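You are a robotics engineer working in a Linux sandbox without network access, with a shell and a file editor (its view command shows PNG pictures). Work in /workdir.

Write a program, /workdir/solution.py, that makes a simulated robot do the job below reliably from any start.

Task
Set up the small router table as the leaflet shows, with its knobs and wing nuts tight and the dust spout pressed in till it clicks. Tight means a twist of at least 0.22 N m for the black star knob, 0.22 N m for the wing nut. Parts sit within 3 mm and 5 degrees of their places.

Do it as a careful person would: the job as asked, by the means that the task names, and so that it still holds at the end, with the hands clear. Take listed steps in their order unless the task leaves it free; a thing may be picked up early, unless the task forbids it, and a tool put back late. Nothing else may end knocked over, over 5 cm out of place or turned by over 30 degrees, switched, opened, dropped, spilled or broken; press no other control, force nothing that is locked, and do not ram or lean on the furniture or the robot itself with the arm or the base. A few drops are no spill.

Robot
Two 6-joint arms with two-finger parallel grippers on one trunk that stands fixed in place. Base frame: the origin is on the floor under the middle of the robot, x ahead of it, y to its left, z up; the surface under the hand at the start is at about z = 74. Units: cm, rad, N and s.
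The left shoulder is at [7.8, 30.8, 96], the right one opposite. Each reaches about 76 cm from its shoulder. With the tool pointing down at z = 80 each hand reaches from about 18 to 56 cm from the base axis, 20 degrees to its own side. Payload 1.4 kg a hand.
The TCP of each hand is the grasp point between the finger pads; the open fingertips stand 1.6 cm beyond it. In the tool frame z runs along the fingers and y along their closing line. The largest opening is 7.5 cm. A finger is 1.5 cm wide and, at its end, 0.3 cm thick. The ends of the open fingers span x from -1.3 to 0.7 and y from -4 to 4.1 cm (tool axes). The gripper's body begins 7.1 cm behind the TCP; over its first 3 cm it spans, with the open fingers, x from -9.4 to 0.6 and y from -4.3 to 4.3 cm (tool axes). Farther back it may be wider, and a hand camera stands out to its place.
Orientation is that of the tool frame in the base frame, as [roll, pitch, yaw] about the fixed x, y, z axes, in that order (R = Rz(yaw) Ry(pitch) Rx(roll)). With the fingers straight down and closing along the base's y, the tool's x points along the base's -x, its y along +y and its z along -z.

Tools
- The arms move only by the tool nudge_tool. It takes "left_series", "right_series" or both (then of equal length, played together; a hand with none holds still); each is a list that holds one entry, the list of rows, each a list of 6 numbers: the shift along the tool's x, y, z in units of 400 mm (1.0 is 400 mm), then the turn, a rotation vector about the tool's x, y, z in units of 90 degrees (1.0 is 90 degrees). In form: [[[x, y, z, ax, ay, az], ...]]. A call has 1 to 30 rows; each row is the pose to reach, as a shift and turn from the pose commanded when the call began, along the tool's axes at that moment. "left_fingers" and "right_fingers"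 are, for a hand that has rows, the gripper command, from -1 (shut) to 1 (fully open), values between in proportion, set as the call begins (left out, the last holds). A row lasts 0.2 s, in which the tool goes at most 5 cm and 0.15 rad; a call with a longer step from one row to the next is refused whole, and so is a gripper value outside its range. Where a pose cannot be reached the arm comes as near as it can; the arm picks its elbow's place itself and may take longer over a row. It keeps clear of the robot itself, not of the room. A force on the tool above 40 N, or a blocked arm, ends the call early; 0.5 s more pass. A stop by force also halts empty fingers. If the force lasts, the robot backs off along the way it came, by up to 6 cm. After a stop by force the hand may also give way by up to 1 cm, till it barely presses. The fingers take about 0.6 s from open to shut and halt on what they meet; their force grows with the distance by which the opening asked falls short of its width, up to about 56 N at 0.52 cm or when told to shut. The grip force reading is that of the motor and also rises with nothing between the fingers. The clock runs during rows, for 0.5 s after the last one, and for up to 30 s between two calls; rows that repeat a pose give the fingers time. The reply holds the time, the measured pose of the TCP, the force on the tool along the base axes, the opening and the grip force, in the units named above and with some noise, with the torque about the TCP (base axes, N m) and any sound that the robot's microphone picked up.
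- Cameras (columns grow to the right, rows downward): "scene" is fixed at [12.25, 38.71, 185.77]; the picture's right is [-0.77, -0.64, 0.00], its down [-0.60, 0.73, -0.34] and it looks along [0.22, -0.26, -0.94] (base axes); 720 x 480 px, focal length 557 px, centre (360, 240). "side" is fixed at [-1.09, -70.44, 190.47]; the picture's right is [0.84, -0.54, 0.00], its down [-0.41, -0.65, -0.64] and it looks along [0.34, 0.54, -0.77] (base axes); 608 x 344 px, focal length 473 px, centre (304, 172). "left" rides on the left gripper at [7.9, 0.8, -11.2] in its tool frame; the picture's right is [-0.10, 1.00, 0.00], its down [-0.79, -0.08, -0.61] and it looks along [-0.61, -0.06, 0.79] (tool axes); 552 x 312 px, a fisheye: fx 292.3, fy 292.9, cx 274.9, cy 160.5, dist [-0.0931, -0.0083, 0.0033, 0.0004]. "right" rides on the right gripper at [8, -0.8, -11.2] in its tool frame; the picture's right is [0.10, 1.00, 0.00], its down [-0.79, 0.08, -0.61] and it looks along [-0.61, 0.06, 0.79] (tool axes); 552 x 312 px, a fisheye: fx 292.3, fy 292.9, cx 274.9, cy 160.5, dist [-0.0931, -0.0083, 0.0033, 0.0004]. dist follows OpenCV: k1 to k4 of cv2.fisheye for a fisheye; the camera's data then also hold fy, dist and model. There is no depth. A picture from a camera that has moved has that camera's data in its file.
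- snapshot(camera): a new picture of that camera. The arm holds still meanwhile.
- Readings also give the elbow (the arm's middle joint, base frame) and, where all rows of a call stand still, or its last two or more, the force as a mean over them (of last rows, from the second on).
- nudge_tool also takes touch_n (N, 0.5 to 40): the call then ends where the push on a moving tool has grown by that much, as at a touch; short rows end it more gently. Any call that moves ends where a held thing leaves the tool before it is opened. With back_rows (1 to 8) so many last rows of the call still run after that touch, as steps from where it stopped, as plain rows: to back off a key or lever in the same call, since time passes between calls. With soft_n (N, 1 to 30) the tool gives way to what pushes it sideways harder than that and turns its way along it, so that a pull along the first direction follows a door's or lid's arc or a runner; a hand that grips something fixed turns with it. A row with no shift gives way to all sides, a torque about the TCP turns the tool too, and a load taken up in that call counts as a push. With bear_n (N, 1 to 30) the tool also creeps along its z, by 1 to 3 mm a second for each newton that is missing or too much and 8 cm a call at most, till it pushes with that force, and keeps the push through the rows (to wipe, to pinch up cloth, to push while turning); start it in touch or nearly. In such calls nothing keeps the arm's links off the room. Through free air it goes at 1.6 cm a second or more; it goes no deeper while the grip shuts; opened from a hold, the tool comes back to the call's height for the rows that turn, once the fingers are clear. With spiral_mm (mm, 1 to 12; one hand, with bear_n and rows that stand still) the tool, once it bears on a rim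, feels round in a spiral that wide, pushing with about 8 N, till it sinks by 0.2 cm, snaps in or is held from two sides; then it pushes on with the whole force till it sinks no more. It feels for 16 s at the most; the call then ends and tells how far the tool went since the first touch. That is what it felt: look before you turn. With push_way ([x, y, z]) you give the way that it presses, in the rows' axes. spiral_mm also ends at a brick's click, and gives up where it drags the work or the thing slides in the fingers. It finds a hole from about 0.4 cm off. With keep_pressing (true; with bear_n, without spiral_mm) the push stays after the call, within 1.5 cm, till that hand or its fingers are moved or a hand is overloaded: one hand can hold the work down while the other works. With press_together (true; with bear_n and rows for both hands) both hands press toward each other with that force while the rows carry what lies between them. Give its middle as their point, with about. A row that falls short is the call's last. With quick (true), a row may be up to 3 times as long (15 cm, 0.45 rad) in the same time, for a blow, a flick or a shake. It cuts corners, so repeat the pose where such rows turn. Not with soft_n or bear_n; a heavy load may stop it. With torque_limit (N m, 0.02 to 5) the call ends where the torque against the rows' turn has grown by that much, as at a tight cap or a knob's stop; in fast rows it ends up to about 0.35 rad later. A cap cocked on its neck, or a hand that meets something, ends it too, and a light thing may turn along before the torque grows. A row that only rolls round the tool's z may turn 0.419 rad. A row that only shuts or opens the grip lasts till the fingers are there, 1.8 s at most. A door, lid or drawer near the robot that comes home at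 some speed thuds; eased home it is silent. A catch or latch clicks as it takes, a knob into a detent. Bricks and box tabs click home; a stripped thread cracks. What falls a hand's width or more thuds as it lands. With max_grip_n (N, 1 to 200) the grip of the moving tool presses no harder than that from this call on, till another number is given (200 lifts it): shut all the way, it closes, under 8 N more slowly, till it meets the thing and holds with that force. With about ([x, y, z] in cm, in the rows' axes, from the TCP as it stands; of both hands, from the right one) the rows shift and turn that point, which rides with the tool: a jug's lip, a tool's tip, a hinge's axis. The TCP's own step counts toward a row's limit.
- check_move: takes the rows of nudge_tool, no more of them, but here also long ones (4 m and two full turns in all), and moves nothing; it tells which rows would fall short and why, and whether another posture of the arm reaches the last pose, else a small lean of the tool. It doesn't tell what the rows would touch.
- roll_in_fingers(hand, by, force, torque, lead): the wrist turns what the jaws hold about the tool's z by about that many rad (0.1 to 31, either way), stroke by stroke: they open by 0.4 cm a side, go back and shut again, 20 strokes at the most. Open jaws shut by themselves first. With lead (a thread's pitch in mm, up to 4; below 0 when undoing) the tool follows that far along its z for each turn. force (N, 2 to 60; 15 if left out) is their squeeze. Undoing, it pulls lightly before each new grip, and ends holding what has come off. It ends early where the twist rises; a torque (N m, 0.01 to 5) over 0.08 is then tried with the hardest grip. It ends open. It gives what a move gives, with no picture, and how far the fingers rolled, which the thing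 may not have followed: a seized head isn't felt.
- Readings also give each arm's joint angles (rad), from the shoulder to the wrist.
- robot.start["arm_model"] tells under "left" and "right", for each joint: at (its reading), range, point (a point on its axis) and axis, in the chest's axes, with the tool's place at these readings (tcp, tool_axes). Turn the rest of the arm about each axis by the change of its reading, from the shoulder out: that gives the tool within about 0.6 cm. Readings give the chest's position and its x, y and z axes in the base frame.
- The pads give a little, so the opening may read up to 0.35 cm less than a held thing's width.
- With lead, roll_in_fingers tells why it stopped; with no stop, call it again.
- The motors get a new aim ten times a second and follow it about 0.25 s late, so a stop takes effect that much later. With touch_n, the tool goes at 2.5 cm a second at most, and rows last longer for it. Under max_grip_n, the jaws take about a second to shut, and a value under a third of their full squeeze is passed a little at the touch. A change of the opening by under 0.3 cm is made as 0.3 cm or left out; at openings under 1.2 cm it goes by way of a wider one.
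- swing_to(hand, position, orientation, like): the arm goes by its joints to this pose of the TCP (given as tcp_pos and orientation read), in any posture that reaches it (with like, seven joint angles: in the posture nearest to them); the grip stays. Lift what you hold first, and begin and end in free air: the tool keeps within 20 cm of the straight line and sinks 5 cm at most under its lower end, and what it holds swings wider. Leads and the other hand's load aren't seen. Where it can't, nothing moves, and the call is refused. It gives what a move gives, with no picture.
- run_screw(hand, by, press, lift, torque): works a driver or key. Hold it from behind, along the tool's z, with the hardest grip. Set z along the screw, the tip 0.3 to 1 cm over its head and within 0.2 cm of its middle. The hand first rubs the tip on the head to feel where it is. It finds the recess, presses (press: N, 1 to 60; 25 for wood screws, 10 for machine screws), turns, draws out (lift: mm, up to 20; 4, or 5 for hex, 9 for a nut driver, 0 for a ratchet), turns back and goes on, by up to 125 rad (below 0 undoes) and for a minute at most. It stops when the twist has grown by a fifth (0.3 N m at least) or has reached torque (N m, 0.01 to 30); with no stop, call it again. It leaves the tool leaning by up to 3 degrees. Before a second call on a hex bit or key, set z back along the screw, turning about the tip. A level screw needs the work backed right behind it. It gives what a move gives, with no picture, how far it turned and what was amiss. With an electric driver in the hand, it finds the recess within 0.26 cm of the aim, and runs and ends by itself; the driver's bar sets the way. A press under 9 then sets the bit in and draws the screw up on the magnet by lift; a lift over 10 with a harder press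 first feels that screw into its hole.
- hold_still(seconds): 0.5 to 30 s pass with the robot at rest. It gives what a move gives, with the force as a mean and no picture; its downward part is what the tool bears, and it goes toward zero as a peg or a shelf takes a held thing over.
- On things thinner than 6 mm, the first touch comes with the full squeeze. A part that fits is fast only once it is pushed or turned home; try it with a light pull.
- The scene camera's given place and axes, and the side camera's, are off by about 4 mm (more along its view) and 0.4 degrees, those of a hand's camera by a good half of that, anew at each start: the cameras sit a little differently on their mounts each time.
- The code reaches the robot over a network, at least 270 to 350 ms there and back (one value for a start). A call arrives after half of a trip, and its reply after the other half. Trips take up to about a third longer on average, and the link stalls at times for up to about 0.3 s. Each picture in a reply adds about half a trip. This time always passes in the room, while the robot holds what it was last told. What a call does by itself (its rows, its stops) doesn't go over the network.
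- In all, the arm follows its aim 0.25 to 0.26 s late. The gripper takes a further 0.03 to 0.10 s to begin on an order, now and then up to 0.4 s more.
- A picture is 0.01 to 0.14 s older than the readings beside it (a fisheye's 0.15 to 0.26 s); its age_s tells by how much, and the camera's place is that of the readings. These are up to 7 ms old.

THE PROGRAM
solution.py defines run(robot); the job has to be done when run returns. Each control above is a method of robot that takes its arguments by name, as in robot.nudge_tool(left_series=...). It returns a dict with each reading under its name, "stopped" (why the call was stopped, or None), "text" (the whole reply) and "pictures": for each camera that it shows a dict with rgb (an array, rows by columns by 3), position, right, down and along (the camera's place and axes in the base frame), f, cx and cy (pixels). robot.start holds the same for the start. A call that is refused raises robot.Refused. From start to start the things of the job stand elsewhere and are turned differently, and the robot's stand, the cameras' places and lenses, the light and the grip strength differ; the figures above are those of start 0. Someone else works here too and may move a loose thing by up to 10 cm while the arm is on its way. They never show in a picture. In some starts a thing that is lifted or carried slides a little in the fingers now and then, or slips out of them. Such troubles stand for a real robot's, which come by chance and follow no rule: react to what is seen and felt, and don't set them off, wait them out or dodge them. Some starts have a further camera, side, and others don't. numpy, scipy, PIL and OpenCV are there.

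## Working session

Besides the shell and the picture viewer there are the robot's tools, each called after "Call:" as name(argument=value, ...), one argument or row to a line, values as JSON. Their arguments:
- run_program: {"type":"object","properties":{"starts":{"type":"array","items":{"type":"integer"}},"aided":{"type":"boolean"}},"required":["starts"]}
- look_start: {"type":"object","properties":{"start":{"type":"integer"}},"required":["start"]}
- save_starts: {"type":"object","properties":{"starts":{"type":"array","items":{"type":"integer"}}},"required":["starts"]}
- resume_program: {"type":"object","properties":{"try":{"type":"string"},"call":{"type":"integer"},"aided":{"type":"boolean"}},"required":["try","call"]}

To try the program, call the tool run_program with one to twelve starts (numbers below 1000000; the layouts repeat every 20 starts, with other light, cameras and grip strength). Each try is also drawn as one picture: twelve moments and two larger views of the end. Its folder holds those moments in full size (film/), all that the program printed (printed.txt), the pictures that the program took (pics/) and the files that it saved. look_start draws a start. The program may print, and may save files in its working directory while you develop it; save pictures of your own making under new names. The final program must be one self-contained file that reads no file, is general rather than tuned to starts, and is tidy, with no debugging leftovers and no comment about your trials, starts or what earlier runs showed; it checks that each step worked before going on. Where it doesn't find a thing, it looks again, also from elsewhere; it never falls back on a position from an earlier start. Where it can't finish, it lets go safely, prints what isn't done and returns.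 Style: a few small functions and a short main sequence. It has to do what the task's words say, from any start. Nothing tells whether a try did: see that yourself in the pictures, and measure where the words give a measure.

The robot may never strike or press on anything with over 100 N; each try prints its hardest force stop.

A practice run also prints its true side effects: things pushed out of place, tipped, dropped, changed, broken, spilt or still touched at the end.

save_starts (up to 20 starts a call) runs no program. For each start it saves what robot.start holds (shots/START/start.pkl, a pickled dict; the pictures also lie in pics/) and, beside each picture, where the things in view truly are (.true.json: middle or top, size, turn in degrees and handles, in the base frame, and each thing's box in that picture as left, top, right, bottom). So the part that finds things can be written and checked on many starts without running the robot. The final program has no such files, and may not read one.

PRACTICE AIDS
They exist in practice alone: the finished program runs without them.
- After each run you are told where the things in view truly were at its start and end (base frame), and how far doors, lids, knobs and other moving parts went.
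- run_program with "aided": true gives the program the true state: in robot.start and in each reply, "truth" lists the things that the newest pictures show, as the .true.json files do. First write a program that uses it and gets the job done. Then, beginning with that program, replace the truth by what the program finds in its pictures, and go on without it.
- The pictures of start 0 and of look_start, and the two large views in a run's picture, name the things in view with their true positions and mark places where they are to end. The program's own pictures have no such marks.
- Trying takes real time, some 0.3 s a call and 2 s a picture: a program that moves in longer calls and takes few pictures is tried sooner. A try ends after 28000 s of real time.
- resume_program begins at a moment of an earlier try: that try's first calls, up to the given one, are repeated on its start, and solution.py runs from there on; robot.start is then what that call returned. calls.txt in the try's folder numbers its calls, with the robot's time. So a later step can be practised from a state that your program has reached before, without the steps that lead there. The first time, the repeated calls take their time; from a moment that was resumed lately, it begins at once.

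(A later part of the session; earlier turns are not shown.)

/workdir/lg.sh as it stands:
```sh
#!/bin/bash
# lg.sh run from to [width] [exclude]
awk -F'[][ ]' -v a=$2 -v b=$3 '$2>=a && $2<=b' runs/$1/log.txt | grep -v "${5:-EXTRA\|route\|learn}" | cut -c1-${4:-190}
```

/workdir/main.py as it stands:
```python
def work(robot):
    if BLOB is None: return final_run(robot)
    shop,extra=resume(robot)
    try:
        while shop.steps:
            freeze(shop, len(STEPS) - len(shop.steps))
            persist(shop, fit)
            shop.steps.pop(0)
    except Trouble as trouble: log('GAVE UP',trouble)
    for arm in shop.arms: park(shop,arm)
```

```bash
cd /workdir && ./lg.sh 033_start25 96 175 170 "EXTRA\|route\|learn\|follow\|noted [^n]"; echo; ./lg.sh 033_start25 300 331 170 "EXTRA\|route\|learn\|follow\|noted [^n]"
```

```text
[96 241] peck featherboard 1 [-0.47  1.21 17.99  0.74  0.93  0.56] F [-0.3, 0.9, 8.0] M [0.14, 0.06, -0.07] w 5.5 lag [  4.  33.  24. -44.  18. -15.] TRUE [-1.21  0.87 18
[99 245] peck featherboard 2 [ 1.23  0.11 12.32  3.73  0.85  1.83] F [0.3, 0.0, 0.5] M [-0.02, 0.09, 0.0] w 5.5 lag [  0.  18.  22. -27. -15.  16.] TRUE [ 0.79  0.87 12. 
[100 248] press 0 [ 0.85 -0.11  0.61  3.1  -3.67 -0.05] F [0.1, -0.6, 1.0] M [0.05, 0.06, 0.03] w 5.5 lag [  1.  24.  16. -23.  22.  15.]
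[104 252] table left share 0.94 sd [0.25 0.48 0.4  3.   3.46 2.86]
[104 252] check featherboard 0.86 [ 0.31 -0.08  0.11  0.13 -0.08 -0.01] TRUE [-0.21  0.87  0.  ] tilt 0 yaw 0.0
[105 252] DONE featherboard TRUE [-0.21  0.87  0.  ] tilt 0 yaw 0.0
[105 252] STATE 2
[105 252] plan fence [52.19 44.51] 65 cost 1.6 left first 0.0 to goal 0.1 lean 16.0 15.0
[105 252] examine nut [29.95  8.74 74.65]
[107 260]    noted nut [29.98  8.59 74.65] 0.71 [0.76 0.89] [-4.06  4.87 -0.46] tilt 89.9/90 yaw 88.6/87.0
[107 260] plan nut [29.98  8.59] 449 cost 8.5 left first 1.5 to [37.92 49.  ] 1.5 lean 10.0 10.0
[109 268] part nut share 0.01 moved [-0.57  1.19 -0.13 -0.01  0.01  0.33] truth [-39.63  71.12  -0.59] tilt 89.9/90 yaw 88.9/63.0
[109 268] TROUBLE the nut is not where it was
[116 286] table seen scene 0.94 [-0.11 -0.15 -0.09  0.   -0.   -0.  ]
[116 286]    noted nut [33.65  1.95 74.62] 0.57 [0.64 0.84] [-2.35  3.43 -0.81] tilt 90.0/90 yaw 70.2/63.0
[116 286]    noted nut [ 71.75 -10.97  74.62] 0.45 [0.58 0.69] [-3.59  5.4  -0.84] tilt 90.0/90 yaw -140.8/-131.0
[117 286] table seen side 0.95 [-0.09 -0.2   0.14  0.    0.   -0.  ]
[117 286] plan fence [52.19 44.5 ] 65 cost 1.6 left first 0.0 to goal 0.1 lean 16.0 15.0
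[117 286] examine nut [33.65  1.95 74.62]
[120 306]    noted nut [33.48  2.21 74.63] 0.65 [0.84 0.68] [-4.03  5.98 -0.66] tilt 90.1/90 yaw 61.5/63.0
[120 306] plan nut [33.48  2.21] 449 cost 12.4 left first 3.8 to [37.92 56.  ] 2.0 lean 30.0 30.0
[122 317] part nut share 0.79 moved [-0.45 -2.25  0.39  1.66  0.25  4.68] truth [-4.08  4.54 -0.45] tilt 91.1/90 yaw 66.2/63.0
[124 319] part nut share 0.76 moved [ 1.2   0.63  0.15  0.03 -0.    1.44] truth [-2.8   5.44 -0.36] tilt 90.0/90 yaw 67.7/63.0
[126 323] grip nut 0.77 F [-1.7, 0.8, 4.5] M [-0.05, -0.03, 0.06] w 0.77 lag [ 10.  31.   9. -22.  18.  12.]
[128 327] TROUBLE the fingers missed the nut
[135 346] table seen scene 0.93 [-0.11 -0.15 -0.09  0.   -0.   -0.  ]
[135 346]    noted nut [34.53  2.89 74.51] 0.6 [0.64 0.9 ] [-3.59  6.77 -1.93] tilt 114.1/90 yaw 28.7/9.0
[135 346]    noted nut [ 71.73 -10.95  74.62] 0.46 [0.58 0.69] [-3.84  5.62 -0.8 ] tilt 90.0/90 yaw -140.6/-131.0
[136 346] table seen side 0.95 [-0.09 -0.2   0.14  0.    0.   -0.  ]
[136 346] plan fence [52.19 44.51] 65 cost 1.6 left first 0.0 to goal 0.1 lean 16.0 15.0
[136 346] examine nut [34.53  2.89 74.51]
[139 366]    noted nut [34.46  2.82 74.59] 0.63 [0.7  0.86] [-4.35  6.07 -1.1 ] tilt 90.1/90 yaw 10.3/9.0
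[139 366] plan nut NONE [34.46  2.82 74.59] take [inf inf] goal 0.026962406231970167 449
[139 366] plan nut NONE [34.46  2.82 74.59] take [inf inf] goal 0.026962406231970167 450
[139 366] plan nut NONE [34.46  2.82 74.59] take [inf inf] goal 0.026962406231970167 450
[139 366] plan nut NONE [34.46  2.82 74.59] take [inf inf] goal 0.026962406231970167 450
[139 366] plan nut [34.46  2.82] 450 cost 5.2 right first 1.5 to [37.3   5.08] 0.6 lean 44.0 35.0
[139 366] plan fence [52.19 44.51] 65 cost 1.6 left first 0.0 to goal 0.1 lean 16.0 15.0
[139 366] drag nut left [-1.17 -5.88  0.  ] hold 0.2 cost 11.2 1.0 [] lean 34.0
[139 366] drag nut right [-0. -6.  0.] hold None cost 3.6 2.7 [] lean 48.0
[145 406] part nut share 0.75 moved [ 0.46 -0.4  -0.15  0.08 -0.05  2.02] truth [-3.51  5.74 -1.27] tilt 90.1/90 yaw 12.3/9.0
[147 412] pressed [-2.43  0.2  -0.93 -6.57  6.82  3.25] F [-1.7, -1.8, 5.1] M [-0.03, 0.1, 0.04] w 0.99 lag [  3.  30. -14.  -7.  18. -11.]
[148 416] drawn [-5.18  2.94 -0.26] F [-0.1, 3.0, -0.9] M [-0.03, 0.01, -0.06] w 0.99 lag [-17. -12.  16.  21.   8.  -3.]
[149 418] examine nut [34.54 -3.22 74.59]
[149 418] TROUBLE there is no free way for the right arm
[157 438] table seen scene 0.93 [-0.1  -0.15 -0.09  0.   -0.   -0.  ]
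[157 438]    noted nut [ 71.76 -10.98  74.62] 0.43 [0.55 0.68] [-3.49  5.36 -0.83] tilt 90.0/90 yaw -140.8/-131.0
[158 438] table seen side 0.95 [-0.09 -0.2   0.14  0.    0.   -0.  ]
[158 438]    noted nut [ 71.8  -10.73  74.62] 0.52 [0.55 0.93] [-3.13  7.77 -0.85] tilt 90.0/90 yaw -129.1/-131.0
[158 438]    noted nut [84.17 43.42 75.08] 0.33 [0.52 0.47] [120.67 549.2    3.95] tilt 0.0/90 yaw 99.1/-131.0
[158 438] plan fence [52.19 44.51] 65 cost 1.6 left first 0.0 to goal 0.1 lean 16.0 15.0
[158 438] examine nut [ 71.8  -10.73  74.62]
[161 469]    noted nut [ 72.   -10.7   74.62] 0.51 [0.79 0.5 ] [-1.09  8.14 -0.82] tilt 90.1/90 yaw -132.3/-131.0
[161 469] plan nut NONE [ 72.   -10.7   74.62] take [inf inf] goal 0.026969489089676734 449
[161 469] plan nut NONE [ 72.   -10.7   74.62] take [inf inf] goal 0.026969489089676734 449
[161 469] plan nut NONE [ 72.   -10.7   74.62] take [inf inf] goal 0.026969489089676734 449
[161 469] plan nut NONE [ 72.   -10.7   74.62] take [inf inf] goal 0.026969489089676734 449
[161 469] plan nut NONE [ 72.   -10.7   74.62] take [inf inf] goal 0.0031643558994898305 450
[161 469] drag nut right [-1.56 -7.85  0.  ] hold None cost 7.4 5.0 [] lean 52.0
[163 483] part nut share 0.43 moved [ 1.73 -1.91  1.16  0.15 -0.1  -1.16] truth [0.8  6.39 0.34] tilt 90.1/90 yaw -133.5/-131.0
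[165 491] pressed [-1.01  0.25  1.1  -5.29 10.67  0.97] F [-6.8, -2.2, 4.5] M [0.06, 0.09, 0.01] w 0.99 lag [  6.  32.  24. -32.  22. -16.]
[166 498] drawn [0.06 5.64 2.38] F [6.0, 1.9, -0.1] M [0.04, 0.06, 0.0] w 0.99 lag [-20. -34.  27.   3.   9. -21.]
[167 500] examine nut [ 70.6  -18.73  74.68]
[170 510]    noted nut [ 72.45 -18.91  74.52] 0.71 [0.86 0.76] [ 0.37  9.86 -0.89] tilt 114.1/114 yaw -79.6/-77.0
[170 510] dragged [-1.56 -7.85  0.  ] [ 0.29 -8.03 -0.16]
[170 510] plan nut [ 72.45 -18.91] 449 cost 11.5 right first 5.8 to [ 40.   -23.91] 0.0 lean 42.0 18.0
[172 518] part nut share 0.54 moved [ 1.4  -2.86  0.73 -0.04  0.02  0.92] truth [ 1.8   6.84 -0.16] tilt 114.1/114 yaw -78.7/-77.0
[174 520] part nut share 0.39 moved [ 2.47  0.24  1.59 -0.07  0.02  0.91] truth [4.09 6.82 1.13] tilt 114.0/114 yaw -77.8/-77.0

[300 869] screw 2.29 0.17 [ 1.26  3.29  0.84  3.14  8.15 42.9 ] F [-4.2, 1.2, 0.6] M [0.03, -0.05, 0.39] w 1.34 lag [  0.  21. -17.  19.  22.  48.]
[304 874] DONE nut TRUE [-0.03 -0.7   0.  ] tilt 0 yaw -172.6
[304 874] STATE 3
[304 874] plan fence [52.19 44.51] 66 cost 1.6 left first 0.0 to goal 0.1 lean 16.0 15.0
[304 874] examine nut [84.17 43.42 75.08]
[309 892] table seen scene 0.97 [-0.07  0.04 -0.08  0.   -0.   -0.01]
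[310 892] table seen side 0.95 [-0.06 -0.02  0.13 -0.    0.   -0.01]
[310 892]    noted nut [ 45.31 -33.75  75.08] 0.33 [0.44 0.65] [  93.11 -344.52    3.94] tilt 0.2/90 yaw -0.2/68.0
[310 892] examine nut [ 45.31 -33.75  75.08]
[315 928] table left share 0.94 sd [0.39 0.3  0.54 3.46 4.38 2.84]
[317 936] table left share 0.89 sd [0.28 0.31 0.59 4.11 4.67 3.3 ]
[317 936]    on top nut [35.49 14.71 83.39] 0.25 [0.42 0.44] [-35.07  33.05 -22.95] tilt 1.5/0 yaw 9.9/101.0
[317 936] sweep [ 37.  -25.5  75. ] ['nut']
[322 957]    noted nut [ 28.43 -23.76  74.51] 0.3 [0.49 0.45] [ -75.83 -244.7    -1.98] tilt 114.0/90 yaw -41.0/68.0
[322 957] examine nut [ 28.43 -23.76  74.51]
[326 974] table seen scene 0.97 [-0.05  0.07 -0.08  0.   -0.   -0.  ]
[327 974] table seen side 0.95 [-0.04  0.01  0.13 -0.    0.   -0.  ]
[327 974]    noted nut [ 46.5  -33.72  75.08] 0.37 [0.49 0.64] [ 104.97 -344.25    3.95] tilt 0.2/90 yaw 0.1/68.0
[327 974] examine nut [ 46.5  -33.72  75.08]
[330 999] TROUBLE no nut is to be found
```

```bash
cd /workdir && ./lg.sh 033_start34 78 100 420 "EXTRA\|route\|learn\|noted [^s]\|plan"; ./lg.sh 033_start31 86 118 420 "EXTRA\|route\|learn\|noted [^s]\|plan"; ./lg.sh 033_start26 70 79 220 "EXTRA\|route\|learn\|noted [^s]\|plan"; ./lg.sh 033_start22 139 150 220 "EXTRA\|route\|learn\|noted [^w]"; ./lg.sh 033_start33 126 160 200 "EXTRA\|route\|learn\|noted [^n]\|follow"
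```

```text
[78 207]    noted spout [72.75 58.02 75.98] 0.58 [0.78 0.63] [ 4.51 -5.8   0.75] tilt 93.8/94 yaw 168.9/-11.0
[78 207] drag spout left [-4.9   0.98  0.  ] hold 0.2 cost 6.1 1.9 [] lean 55.0
[80 232]    follow left 38 miss [-4.22  5.73 -0.36 -0.35 -0.72  7.2 ]
[81 232] part spout share 0.58 moved [-2.53 -2.25  0.27 -0.05 -0.18 -0.04] truth [ 1.98 -8.07  1.11] tilt 93.7/94 yaw 169.0/-11.0
[82 236]    follow left 11 miss [-2.6   2.14  0.1  -2.19 -2.31  5.46]
[83 239]    follow left 5 miss [-1.96  5.28 -1.65  5.74  6.33 14.49]
[83 239] pressed [-1.96  5.28 -1.65  5.74  6.33 14.49] F [-6.6, -1.4, 6.3] M [-0.1, 0.01, -0.01] w 0.0 lag [-12.  71.  10.  72. -12.  -2.]
[84 244]    follow left 19 miss [-25.44  12.14 -32.85 -28.68 102.23  57.45]
[84 244] drawn [-26.65  12.37 -33.89] F [6.4, 3.4, 0.0] M [0.02, 0.01, 0.06] w 0.0 lag [  2. -20.  41.  45.  19.  -6.]
[85 247] STOP {'stopped': 'stopped in row 11 (left hand): the arm was blocked (hand on something outside); the commanded pose is now the measured one', 'stopped in row 11 (left hand)': 'the arm was blocked (hand on something outside); the commanded pose is now the measured one'} F [0.9, 0.1, -0.5] M [0.02, 0.01, 0.01] w 0.0 lag [ -8. -54. -15. -29.  26.  15.]
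[86 248] TROUBLE the left arm was stopped
[89 253]    follow left 6 miss [-1.49  1.44 -2.   -4.41  7.17 -0.28]
[92 264]    follow left 29 miss [ 0.43 -1.46  0.75  0.03 -3.79 -1.08]
[93 264] table seen scene 0.96 [ 0.13 -0.14 -0.05 -0.    0.    0.  ]
[93 264]    noted spout [69.32 58.77 76.6 ] 0.59 [0.75 0.68] [ -1.78 -11.3    0.04] tilt 0.0/0 yaw 10.0/162.0
[94 264] table seen side 0.92 [ 0.05 -0.14  0.01  0.    0.    0.  ]
[94 264] examine spout [69.32 58.77 76.6 ]
[96 286]    follow left 27 miss [ 1.5   1.3   1.19  1.13 -6.81 -4.44]
[97 286]    noted spout [69.81 58.98 76.7 ] 0.54 [0.64 0.77] [ 3.15 -9.21  1.04] tilt 0.0/0 yaw 9.9/162.0
[98 299]    follow left 20 miss [-0.95 -1.73 -1.75 -2.34  3.47 -0.09]
[99 299] part spout share 0.66 moved [-1.28  0.03  0.23  0.03 -0.12  0.42] truth [ 1.81 -9.19  1.27] tilt 0.1/0 yaw 10.3/162.0
[100 302]    follow left 4 miss [-1.63  0.89 -2.13 -2.5   3.42 -4.37]
[86 219]    noted spout [72.87 65.1  75.96] 0.66 [0.83 0.7 ] [4.66 1.   0.57] tilt 94.6/94 yaw 129.4/-51.0
[86 219] drag spout left [-3.92  0.78  0.  ] hold 0.2 cost 14.7 2.7 [] lean 72.0
[88 242]    follow left 38 miss [-2.51  2.74  0.26  1.88 -2.84  7.17]
[89 242] part spout share 0.55 moved [-3.14 -2.92  3.31 -0.12  0.55 -0.51] truth [ 1.32 -2.06  3.76] tilt 94.8/94 yaw 134.9/-51.0
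[90 247]    follow left 13 miss [  1.4    0.47   5.13   9.38 -11.15   2.13]
[91 250]    follow left 7 miss [-0.98  3.77  0.13  0.64  9.77  7.96]
[91 250] pressed [-0.98  3.77  0.13  0.64  9.77  7.96] F [-4.4, -3.4, 7.8] M [0.04, 0.0, 0.06] w 0.0 lag [  3.  77.  17. 114.  15. -24.]
[92 254]    follow left 17 miss [-23.44  17.44 -33.26 -41.63  81.2   69.02]
[92 254] drawn [-24.21  17.99 -34.38] F [5.8, 5.0, 0.7] M [-0.07, 0.28, -0.01] w 0.0 lag [ -1. -17.  37.  38.  23.  -6.]
[93 258] STOP {'stopped': 'stopped in row 12 (left hand): the arm was blocked (hand on something outside); the commanded pose is now the measured one', 'stopped in row 12 (left hand)': 'the arm was blocked (hand on something outside); the commanded pose is now the measured one'} F [0.5, 0.1, 0.4] M [0.0, 0.01, 0.0] w 0.0 lag [ -8. -54. -14. -33.  23.  13.]
[94 259] TROUBLE the left arm was stopped
[97 264]    follow left 8 miss [ 0.16 -0.13 -2.7  -2.22  1.63  1.79]
[100 276]    follow left 32 miss [ 0.52 -1.07  0.45  1.89 -4.13 -1.07]
[101 276] table seen scene 0.95 [-0.06 -0.12 -0.05  0.   -0.   -0.  ]
[101 276]    noted spout [70.52 66.82 76.6 ] 0.49 [0.66 0.64] [ 1.19 -7.76 -0.05] tilt 0.2/0 yaw 9.9/154.0
[102 276] table seen side 0.9 [-0.01 -0.15  0.03  0.   -0.    0.  ]
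[102 276] examine spout [70.52 66.82 76.6 ]
[104 296]    follow left 28 miss [  2.67   1.95   5.31  10.15 -10.24   0.55]
[105 296]    noted spout [70.87 67.16 76.69] 0.48 [0.59 0.73] [ 4.74 -4.37  0.87] tilt 0.4/0 yaw 0.8/154.0
[105 296] drag spout left [-8.  0.  0.] hold None cost 4.2 6.9 [] lean 72.0
[107 323]    follow left 35 miss [-1.18  1.18 -0.95  0.76  2.66  2.4 ]
[108 323] part spout share 0.62 moved [-0.22 -0.23  0.63  0.07 -0.08 -0.42] truth [ 4.48 -4.63  1.49] tilt 0.4/0 yaw 0.4/154.0
[109 329]    follow left 21 miss [ 0.38  0.82  2.36  5.26 -5.41  1.49]
[110 332]    follow left 9 miss [  3.25   2.73  11.81  14.6  -24.16  -1.34]
[110 332] pressed [  3.25   2.73  11.81  14.6  -24.16  -1.34] F [0.5, 0.4, 3.4] M [0.03, 0.01, 0.03] w 0.97 lag [ -1.  42.  18.  60.  15. -22.]
[112 343]    follow left 47 miss [  5.21   2.13  14.68  37.71 -34.6   -4.62]
[112 343] drawn [ 5.69  2.58 15.24] F [5.3, 2.1, 0.0] M [-0.06, 0.04, 0.02] w 0.97 lag [ 14. -20.  31.  42.  10.  -1.]
[113 345]    follow left 4 miss [ 0.93 -1.13 -1.95  0.56  1.   -2.73]
[113 345] examine spout [62.83 67.12 76.7 ]
[115 357]    follow left 37 miss [ 2.1   1.15  1.65  7.65 -8.71 -2.5 ]
[116 357]    noted spout [62.9  67.66 76.65] 0.49 [0.59 0.77] [ 1.99 -3.39  0.48] tilt 0.2/0 yaw 0.2/152.0
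[116 357] dragged [-8.  0.  0.] [-7.93  0.54 -0.05]
[117 369]    follow left 23 miss [ 2.01  1.18  2.59  1.17 -7.63  0.03]
[118 369] part spout share 0.77 moved [ 0.94 -2.48 -0.07  0.01  0.15  0.02] truth [ 3.   -5.87  0.41] tilt 0.1/0 yaw 0.2/152.0
[70 190]    noted spout [73.46 43.57 75.93] 0.57 [0.77 0.64] [9.56 6.73 0.27] tilt 94.3/94 yaw -124.7/57.0
[70 190] drag spout left [-4.16 -2.78  0.  ] hold 0.2 cost 8.2 1.6 [] lean 58.0
[71 207]    follow left 10 miss [-0.18  0.48  1.66  0.2   5.01  1.74]
[72 207] part spout share 0.42 moved [ 0.84 -0.78  0.48  0.22 -0.13  0.65] truth [10.15  6.12  0.86] tilt 94.0/94 yaw -124.3/57.0
[73 211]    follow left 12 miss [ 0.48  1.24  2.6   3.64 -1.05  1.55]
[74 213]    follow left 6 miss [-0.41  1.14 -1.29 -6.48  1.17  2.51]
[74 213] pressed [-0.41  1.14 -1.29 -6.48  1.17  2.51] F [-4.5, -1.1, 6.2] M [-0.02, 0.0, 0.03] w 0.0 lag [ -2.  66.   5.  49. -16.   8.]
[75 219]    follow left 23 miss [-20.35 -21.68 -28.85 -47.26 114.19 -24.68]
[75 219] drawn [-21.72 -22.43 -29.7 ] F [3.1, 1.3, -1.7] M [-0.04, -0.05, -0.04] w 0.0 lag [  2. -13.  16.  18. -12.   8.]
[76 222]    follow left 9 miss [ 0.25 -0.34 -1.14 -3.71  3.93 -2.13]
[76 222] examine spout [70.16 40.2  75.97]
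[77 228]    follow left 22 miss [ 1.14  1.26  1.92  3.74 -9.13  0.8 ]
[78 228]    noted spout [72.12 40.82 76.62] 0.48 [0.65 0.63] [10.23  4.16  0.19] tilt 0.2/0 yaw 0.3/-157.0
[78 228] dragged [-4.16 -2.78  0.  ] [-1.38 -2.7   0.65]
[139 391]    noted washer [51.06 18.42 74.44] 0.79 [0.9  0.82] [4.55 6.21 0.45] tilt 0.3/0 yaw 10.1/-54.0
[139 391] dragged [-1.56  7.85  0.  ] [-0.79  7.51 -0.03]
[139 391] plan washer [51.06 18.42] 16 cost 5.7 left first 2.0 to goal 2.2 lean 0.0 0.0
[141 404]    follow left 30 miss [ 0.5   0.6   0.85  7.09 -1.85 -8.4 ]
[142 404] part washer share 0.83 moved [-0.41  0.76  0.42  0.14 -0.01 -0.09] truth [4.14 6.96 0.87] tilt 0.2/0 yaw 10.0/-54.0
[143 406]    follow left 3 miss [-3.85 -1.08  5.49 -6.82 10.97 -0.68]
[144 406] part washer share 0.81 moved [ 0.02  0.11 -0.27  3.13 -0.46 -0.23] truth [4.12 6.85 0.53] tilt 3.2/0 yaw 9.8/-54.0
[145 409]    follow left 6 miss [ -5.32  -0.66  23.61  -3.17  16.26 -12.31]
[146 411]    follow left 3 miss [ -5.23  -0.31  22.72  -5.18  15.89 -12.28]
[147 413]    follow left 3 miss [ -5.12  -0.17  22.52  -5.19  15.88 -12.2 ]
[148 414]    follow left 3 miss [ -5.63  -1.5   22.01  -5.11  15.91 -14.44]
[148 414] TROUBLE the left hand does not get where it should
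[126 345]    noted nut [57.56 -5.02 74.63] 0.68 [0.83 0.75] [ 8.62  8.95 -0.74] tilt 90.2/90 yaw 153.7/153.0
[126 345] dragged [-5.66  5.66  0.  ] [-1.32  4.66  0.12]
[126 345] plan nut [57.56 -5.02] 414 cost 10.9 left first 3.7 to [49.27 53.73] 1.7 lean 36.0 36.0
[131 376] part nut share 0.6 moved [-1.36 -5.38  2.38 -1.91  0.4  -1.71] truth [7.55 3.42 1.27] tilt 92.1/90 yaw 152.0/153.0
[133 379] part nut share 0.52 moved [-0.13 -0.33  0.68  0.02 -0.17 -0.02] truth [7.34 3.38 1.44] tilt 89.9/90 yaw 152.0/153.0
[135 384] grip nut 0.95 F [-7.7, 4.6, 0.3] M [-0.04, -0.06, 0.03] w 0.95 lag [  6.  39. -28.  28.  -3.   7.]
[137 386] held nut share 0.49 moved [ 2.71 -0.29  1.31 -0.01 12.71  0.  ] truth [ 3.81  2.91 -1.28] tilt 89.9/91 yaw 151.5/152.0 w 0.95
[140 398] held nut share 0.33 moved [ 0.5  -0.11  0.14  0.01 -0.29 -0.01] truth [ 6.59  3.21 -2.15] tilt 89.9/90 yaw -135.0/-135.0 w 0.95
[144 406] examine nut [48.68 54.61 74.62]
[147 414]    noted nut [48.46 55.17 74.63] 0.54 [0.8  0.55] [ 6.47  8.79 -0.66] tilt 90.2/90 yaw -127.9/-132.0
[147 414] plan nut [48.46 55.17] 414 cost 4.0 left first 0.5 to [43.35 62.15] 0.5 lean 28.0 50.0
[149 421] part nut share 0.62 moved [-1.41 -2.46 -1.73 -0.98  0.24 -3.76] truth [ 5.53  6.88 -2.47] tilt 90.6/90 yaw -131.7/-132.0
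[151 423] part nut share 0.64 moved [ 0.82 -0.76 -0.11 -0.    0.02  0.96] truth [ 6.26  5.93 -2.48] tilt 90.0/90 yaw -130.7/-132.0
[153 428] grip nut 0.0 F [0.0, 1.9, 5.3] M [0.05, 0.07, -0.05] w 0.0 lag [-12.  32.  17. -25. -21. -13.]
[155 432] TROUBLE the fingers missed the nut
```

```bash
cd /workdir && wc -l src/*.py && cat build.py
```

```text
   90 src/a_geo.py
  139 src/b_body.py
  137 src/c_cam.py
   52 src/d_kin.py
  176 src/e_arm.py
  123 src/f_kinds.py
   94 src/g_find.py
  168 src/h_plan.py
  196 src/i_see.py
  272 src/j_hand.py
  293 src/k_job.py
 1740 total
"""build.py main.py [run_dir call]  -> dev solution.py"""
import sys,glob,pickle,base64,zlib,json
src=''.join(open(f).read() for f in sorted(glob.glob('src/*.py')))
out=src.replace('def run(robot)','def final_run(robot)')+'\n'+open('dev_head.py').read()
blob=None;call=0
if len(sys.argv)>2:
    call=int(sys.argv[3]); blob=base64.b64encode(zlib.compress(pickle.load(open(f'runs/{sys.argv[2]}/log.pkl','rb'))['states'][call]))
out+=f'\nBLOB={blob!r}\nBLOB=BLOB and zlib.decompress(base64.b64decode(BLOB)); DEV.calls={call}\n'
out+=open(sys.argv[1]).read()
open('solution.py','w').write(out); compile(out,'solution.py','exec')
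```

```bash
cd /workdir && cat src/i_see.py
```

```text
# ---------------------------------------------------------------- keeping track of the things

SURE = .45  # the score of a thing that was seen clearly


def note(shop, view, area, below=2):
    """Replaces the parts in an area that the view should show, if their score is below this, by those it does show."""
    shot('note', view, shop.things[0], None)  #dev
    for thing in shop.named('table', 'leaflet'):
        view.blank(thing.body, thing.T)
    former = [part for part in shop.loose() if not part.on_top() and part.score < below * (
        inside(area, part.middle()) > 0 and view.shows(at(part.T, part.body.edges[:, :3])).mean() > .8)]
    shop.things = shop.others(*former)
    for part in shop.loose():
        view.blank(part.body, part.T)
    names = [name for name, _ in shop.steps] + ['rack'] if below > SURE else shop.lacking()
    hints = former if view.k else []
    found = [thing for thing in find(view, names, area, hints=hints) if thing.score > SURE - .1 * any(thing.name == hint.name for hint in hints)]
    for _ in range(2):
        for thing in found:
            if thing.name != 'rack' or not shop.named('rack'):
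                shop.things.append(thing)
            view.blank(thing.body, thing.T)
            log('   noted', thing.name, thing.middle(), round(thing.score, 2), np.array(thing.dev), off(thing.name, thing.T))  #dev
        found = find(view, shop.lacking(), area)


def place_table(shop, view, camera):
    """Finds the table in a fixed camera's view; the first time, the view is set right by it."""
    poses = [level(seen.T, shift(z=TOP)) for seen in find(view, ['table'], shop.bench) if seen.score > SURE]
    if poses and not shop.table:
        shop.table = Thing('table', poses[0])
        shop.things.append(shop.table)
    if shop.table:
        table, trust = shop.table, within(2, 2, .6, .007, .007, .1)
        poses = [table.T] + [T @ turn(Z, pi * (T[:3, 0] @ table.T[:3, 0] < 0)) for T in poses]
        seen, share, _ = max((locate(view, table.body, T, trust, trust) for T in poses), key=lambda fit: fit[1])
        log('table seen', camera, round(share, 2), between(table.T, seen))  #dev
        if share > .5 and camera not in shop.cameras:
            view.T = shop.cameras[camera] = table.T @ inv(seen) @ view.T
        elif share > .5 and camera == 'scene' and norm(between(seen, table.T) * [1, 1, 0, 0, 0, 15]) > .7:
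            table.T = level(seen, table.T)


def survey(shop):
    """Looks over the bench with the fixed cameras."""
    for arm in shop.arms:
        park(shop, arm)
    for camera, below in (('scene', 2), ('side', SURE)):
        if camera in shop.robot.start['pictures']:
            view = View(shop.robot.snapshot(camera=camera)['pictures'][camera])
            view.T = shop.cameras.get(camera, view.T)
            shop.bench = bench_outline(view) if shop.bench is None else shop.bench
            place_table(shop, view, camera)
            if camera in shop.cameras:
                view.blank(shop.table.body, shop.table.T)
                for leaflet in find(view, ['leaflet'], shop.bench):
                    if leaflet.score > SURE and (camera == 'scene' or not shop.named('leaflet')):
                        shop.things = shop.others(*shop.named('leaflet')) + [leaflet]
                note(shop, view, work_area(shop), below)
    if not shop.named('leaflet'):
        raise Trouble('the router table and its leaflet are not to be seen')


def work_area(shop):
    """The part of the bench that belongs to this job."""
    near = oblong(0, 100, *(shop.table.T[1, 3] + [-70, 58]))
    return cv2.intersectConvexConvex(shop.bench.astype('f4'), near.astype('f4'))[1][:, 0]


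def sight_table(shop, arm, view, doubt=.1):
    """Places the table in the view, and learns from it; it may have moved by doubt. Gives its pose, or None."""
    table, spread = shop.table, np.array([doubt, doubt, .01, 0, 0, doubt / 12])
    loosely = inv(2 * arm.doubt(table.T) + inv(within(*np.hypot(1.5 * spread, [.3] * 3 + [.01] * 3))))
    seen, share, trust = locate(view, table.body, table.T, loosely, loosely, shop.cover(table))
    log('table', arm.name, 'share', round(share, 2), 'sd', np.diag(inv(trust)) ** .5 * [10, 10, 10, 1e3, 1e3, 1e3])  #dev
    shot('table', view, table, seen)  #dev
    if share > .6:
        seen = arm.learn(view, seen, trust, table.T, spread)
        table.T = level(seen, table.T) if doubt else table.T
        return seen


def look_at_table(shop, arm, doubt, posture=(0, 0)):
    middle = shop.table.T[:3, 3]
    travel(shop, arm, viewpoint(shop, arm, middle + unit(arm.foot[:3, 3] - middle) * [[4, 4, 0]], 22, posture), 7.5)
    return sight_table(shop, arm, arm.look(), doubt) is not None


def calibrate(shop, arm):
    """Learns the arm's errors from looking at the table in several postures."""
    postures = (0, 0), (1.2, 0), (1.2, .5), (0, .55), (-1.2, .5), (-1.2, 0)
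    if sum(look_at_table(shop, arm, 0, posture) for posture in postures) < 2:
        raise Trouble(f'the {arm.name} camera does not find the table')


def look_at(shop, points, radius, distance):
    point = points.mean(0)
    arm = shop.nearest(point)
    travel(shop, arm, viewpoint(shop, arm, points, distance), 7.5)
    note(shop, arm.look(), cv2.intersectConvexConvex(work_area(shop), ring(radius, *point[:2]).astype('f4'))[1][:, 0])
    return arm


def search_top(shop, name):
    """Looks for a part that has fallen on the router table's top. Gives it, or None."""
    arm, table = shop.arms[0], shop.table
    for x in (-8, 8):
        travel(shop, arm, viewpoint(shop, arm, at(table.T, np.c_[ring(9, x), np.zeros(20)]), 22), 7.5)
        view = arm.look()
        sight_table(shop, arm, view)
        view.blank(table.without(lambda corners: corners[:, 2].min() < -8).body, table.T)
        shot('top', view, shop.things[0], None)  #dev
        for part in find(view, [name], at(table.T, table.body.corners[0])[:, :2], TOP):
            log('   on top', part.name, part.middle(), round(part.score, 2), np.array(part.dev), off(part.name, part.T))  #dev
            if part.score > SURE:
                shop.things.append(part)
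                return part


def examine(shop, part):
    """Looks at a part from close by. Gives it as it is seen now, or None."""
    if part.on_top():
        return part if part.score > 0 else shop.things.remove(part) or search_top(shop, part.name)
    point, size = part.middle(), part.body.size()
    log('examine', part.name, point)  #dev
    part.score = -1
    arm = look_at(shop, point + 1.2 * (at(part.T, part.body.edges[::7, :3]) - point), 8 + size / 4, 16 + size / 3)
    near = [thing for thing in shop.named(part.name) if norm(thing.middle() - point) < 11]
    if not near:
        arm.spurned.append(arm.q)
    return min(near, key=lambda thing: norm(thing.middle() - point), default=None)


def take_stock(shop, names):
    """Checks the doubtful parts, then goes over the bench with the hands' cameras while one of these is lacking."""
    for part in shop.loose():
        if part.score < SURE and part in shop.things:
            examine(shop, part)
    area = work_area(shop)
    points = plane(area.min(0) + 7, area.max(0), BENCH + 1, 13).reshape(-1, 3)
    for point in points[(gaps_to(shop.named('table', 'leaflet'), points) > -4) & (inside(area, points) > 0)]:
        if set(names) & set(shop.lacking()) and shop.nearest(point).distance(point) < 78:
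            log('sweep', point, shop.lacking())  #dev
            with suppress(Trouble):
                look_at(shop, np.c_[ring(6, *point[:2]), np.full(20, point[2])], 15, 25)


def seek(shop, name):
    """A part of this kind, seen from close by; what lies on it or hides it is moved away first."""
    for n in range(4):
        if not shop.named(name) and n != 2:
            survey(shop)
        if not shop.named(name) and n == 2 and not search_top(shop, name):
            take_stock(shop, [name])
        for part in sorted(shop.named(name), key=lambda part: shop.arms[0].distance(part.middle()))[:1]:
            seen = examine(shop, part)
            over = [other for other in shop.loose() if other is not seen and other.gaps(part.middle()) < 2]
            if over and not (seen and seen.score > SURE):
                stow(shop, over[0], [Thing(name, shift(x, y) @ part.T) for x, y in ring(4, n=6)])
                seen = examine(shop, part)
            if seen:
                return seen
    raise Trouble(f'no {name} is to be found')


def sight_part(shop, arm, part):
    """Places a lying part more exactly, from where the hand is."""
    view = arm.look()
    seen, share, trust = locate(view, part.body, part.T, within(.35, .35, .15, .015, .015, .06), ASTRAY, shop.cover(part))
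    log('part', part.name, 'share', round(share, 2), 'moved', between(part.T, seen) * [10, 10, 10, 57, 57, 57], 'truth', off(part.name, seen))  #dev
    shot('part', view, part, seen)  #dev
    if share < part.kind.share:
        part.score = -1
        raise Trouble(f'the {part.name} is not where it was')
    rest = min((level(seen, rest) for rest in part.kind.rests), key=lambda T: norm(between(T, seen)[3:]))
    seen = arm.learn(view, seen, trust, part.body.resting(rest), [9, 9, 99 if part.on_top() else .15, .05, .05, 9])
    rest = level(seen, rest)
    part.T = shift(*part.body.middle(seen) - part.body.middle(rest)) @ rest if norm(between(rest, seen)[3:]) < .12 else seen


def sight_held(arm, view):
    """Places the held part in the hand, where it may have slid."""
    part, hand = arm.held, arm.hand()
    axes = np.kron(np.eye(2), hand[:3, :3])
    firm, loose = (axes @ within(*spread) @ axes.T for spread in ((.15, .1, .12, .012, .03, .012), (.5, .1, .4, .015, .15, .015)))
    seen, share, _ = locate(view, part.body, hand @ part.T, firm, loose, prior=hand @ part.gripped)
    log('held', part.name, 'share', round(share, 2), 'moved', between(part.T, inv(hand) @ seen) * [10, 10, 10, 57, 57, 57], 'truth', off(part.name, seen), 'w', arm.width)  #dev
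    shot('held', view, part, seen)  #dev
    if share < part.kind.share or arm.width < .6:
        raise Trouble(f'the {part.name} is not in the hand as it should be')
    part.T = inv(hand) @ seen
    if norm(between(part.T, part.gripped) * [1, 1, 1, 3, 3, 3]) > .35:
        part.gripped = part.T
```

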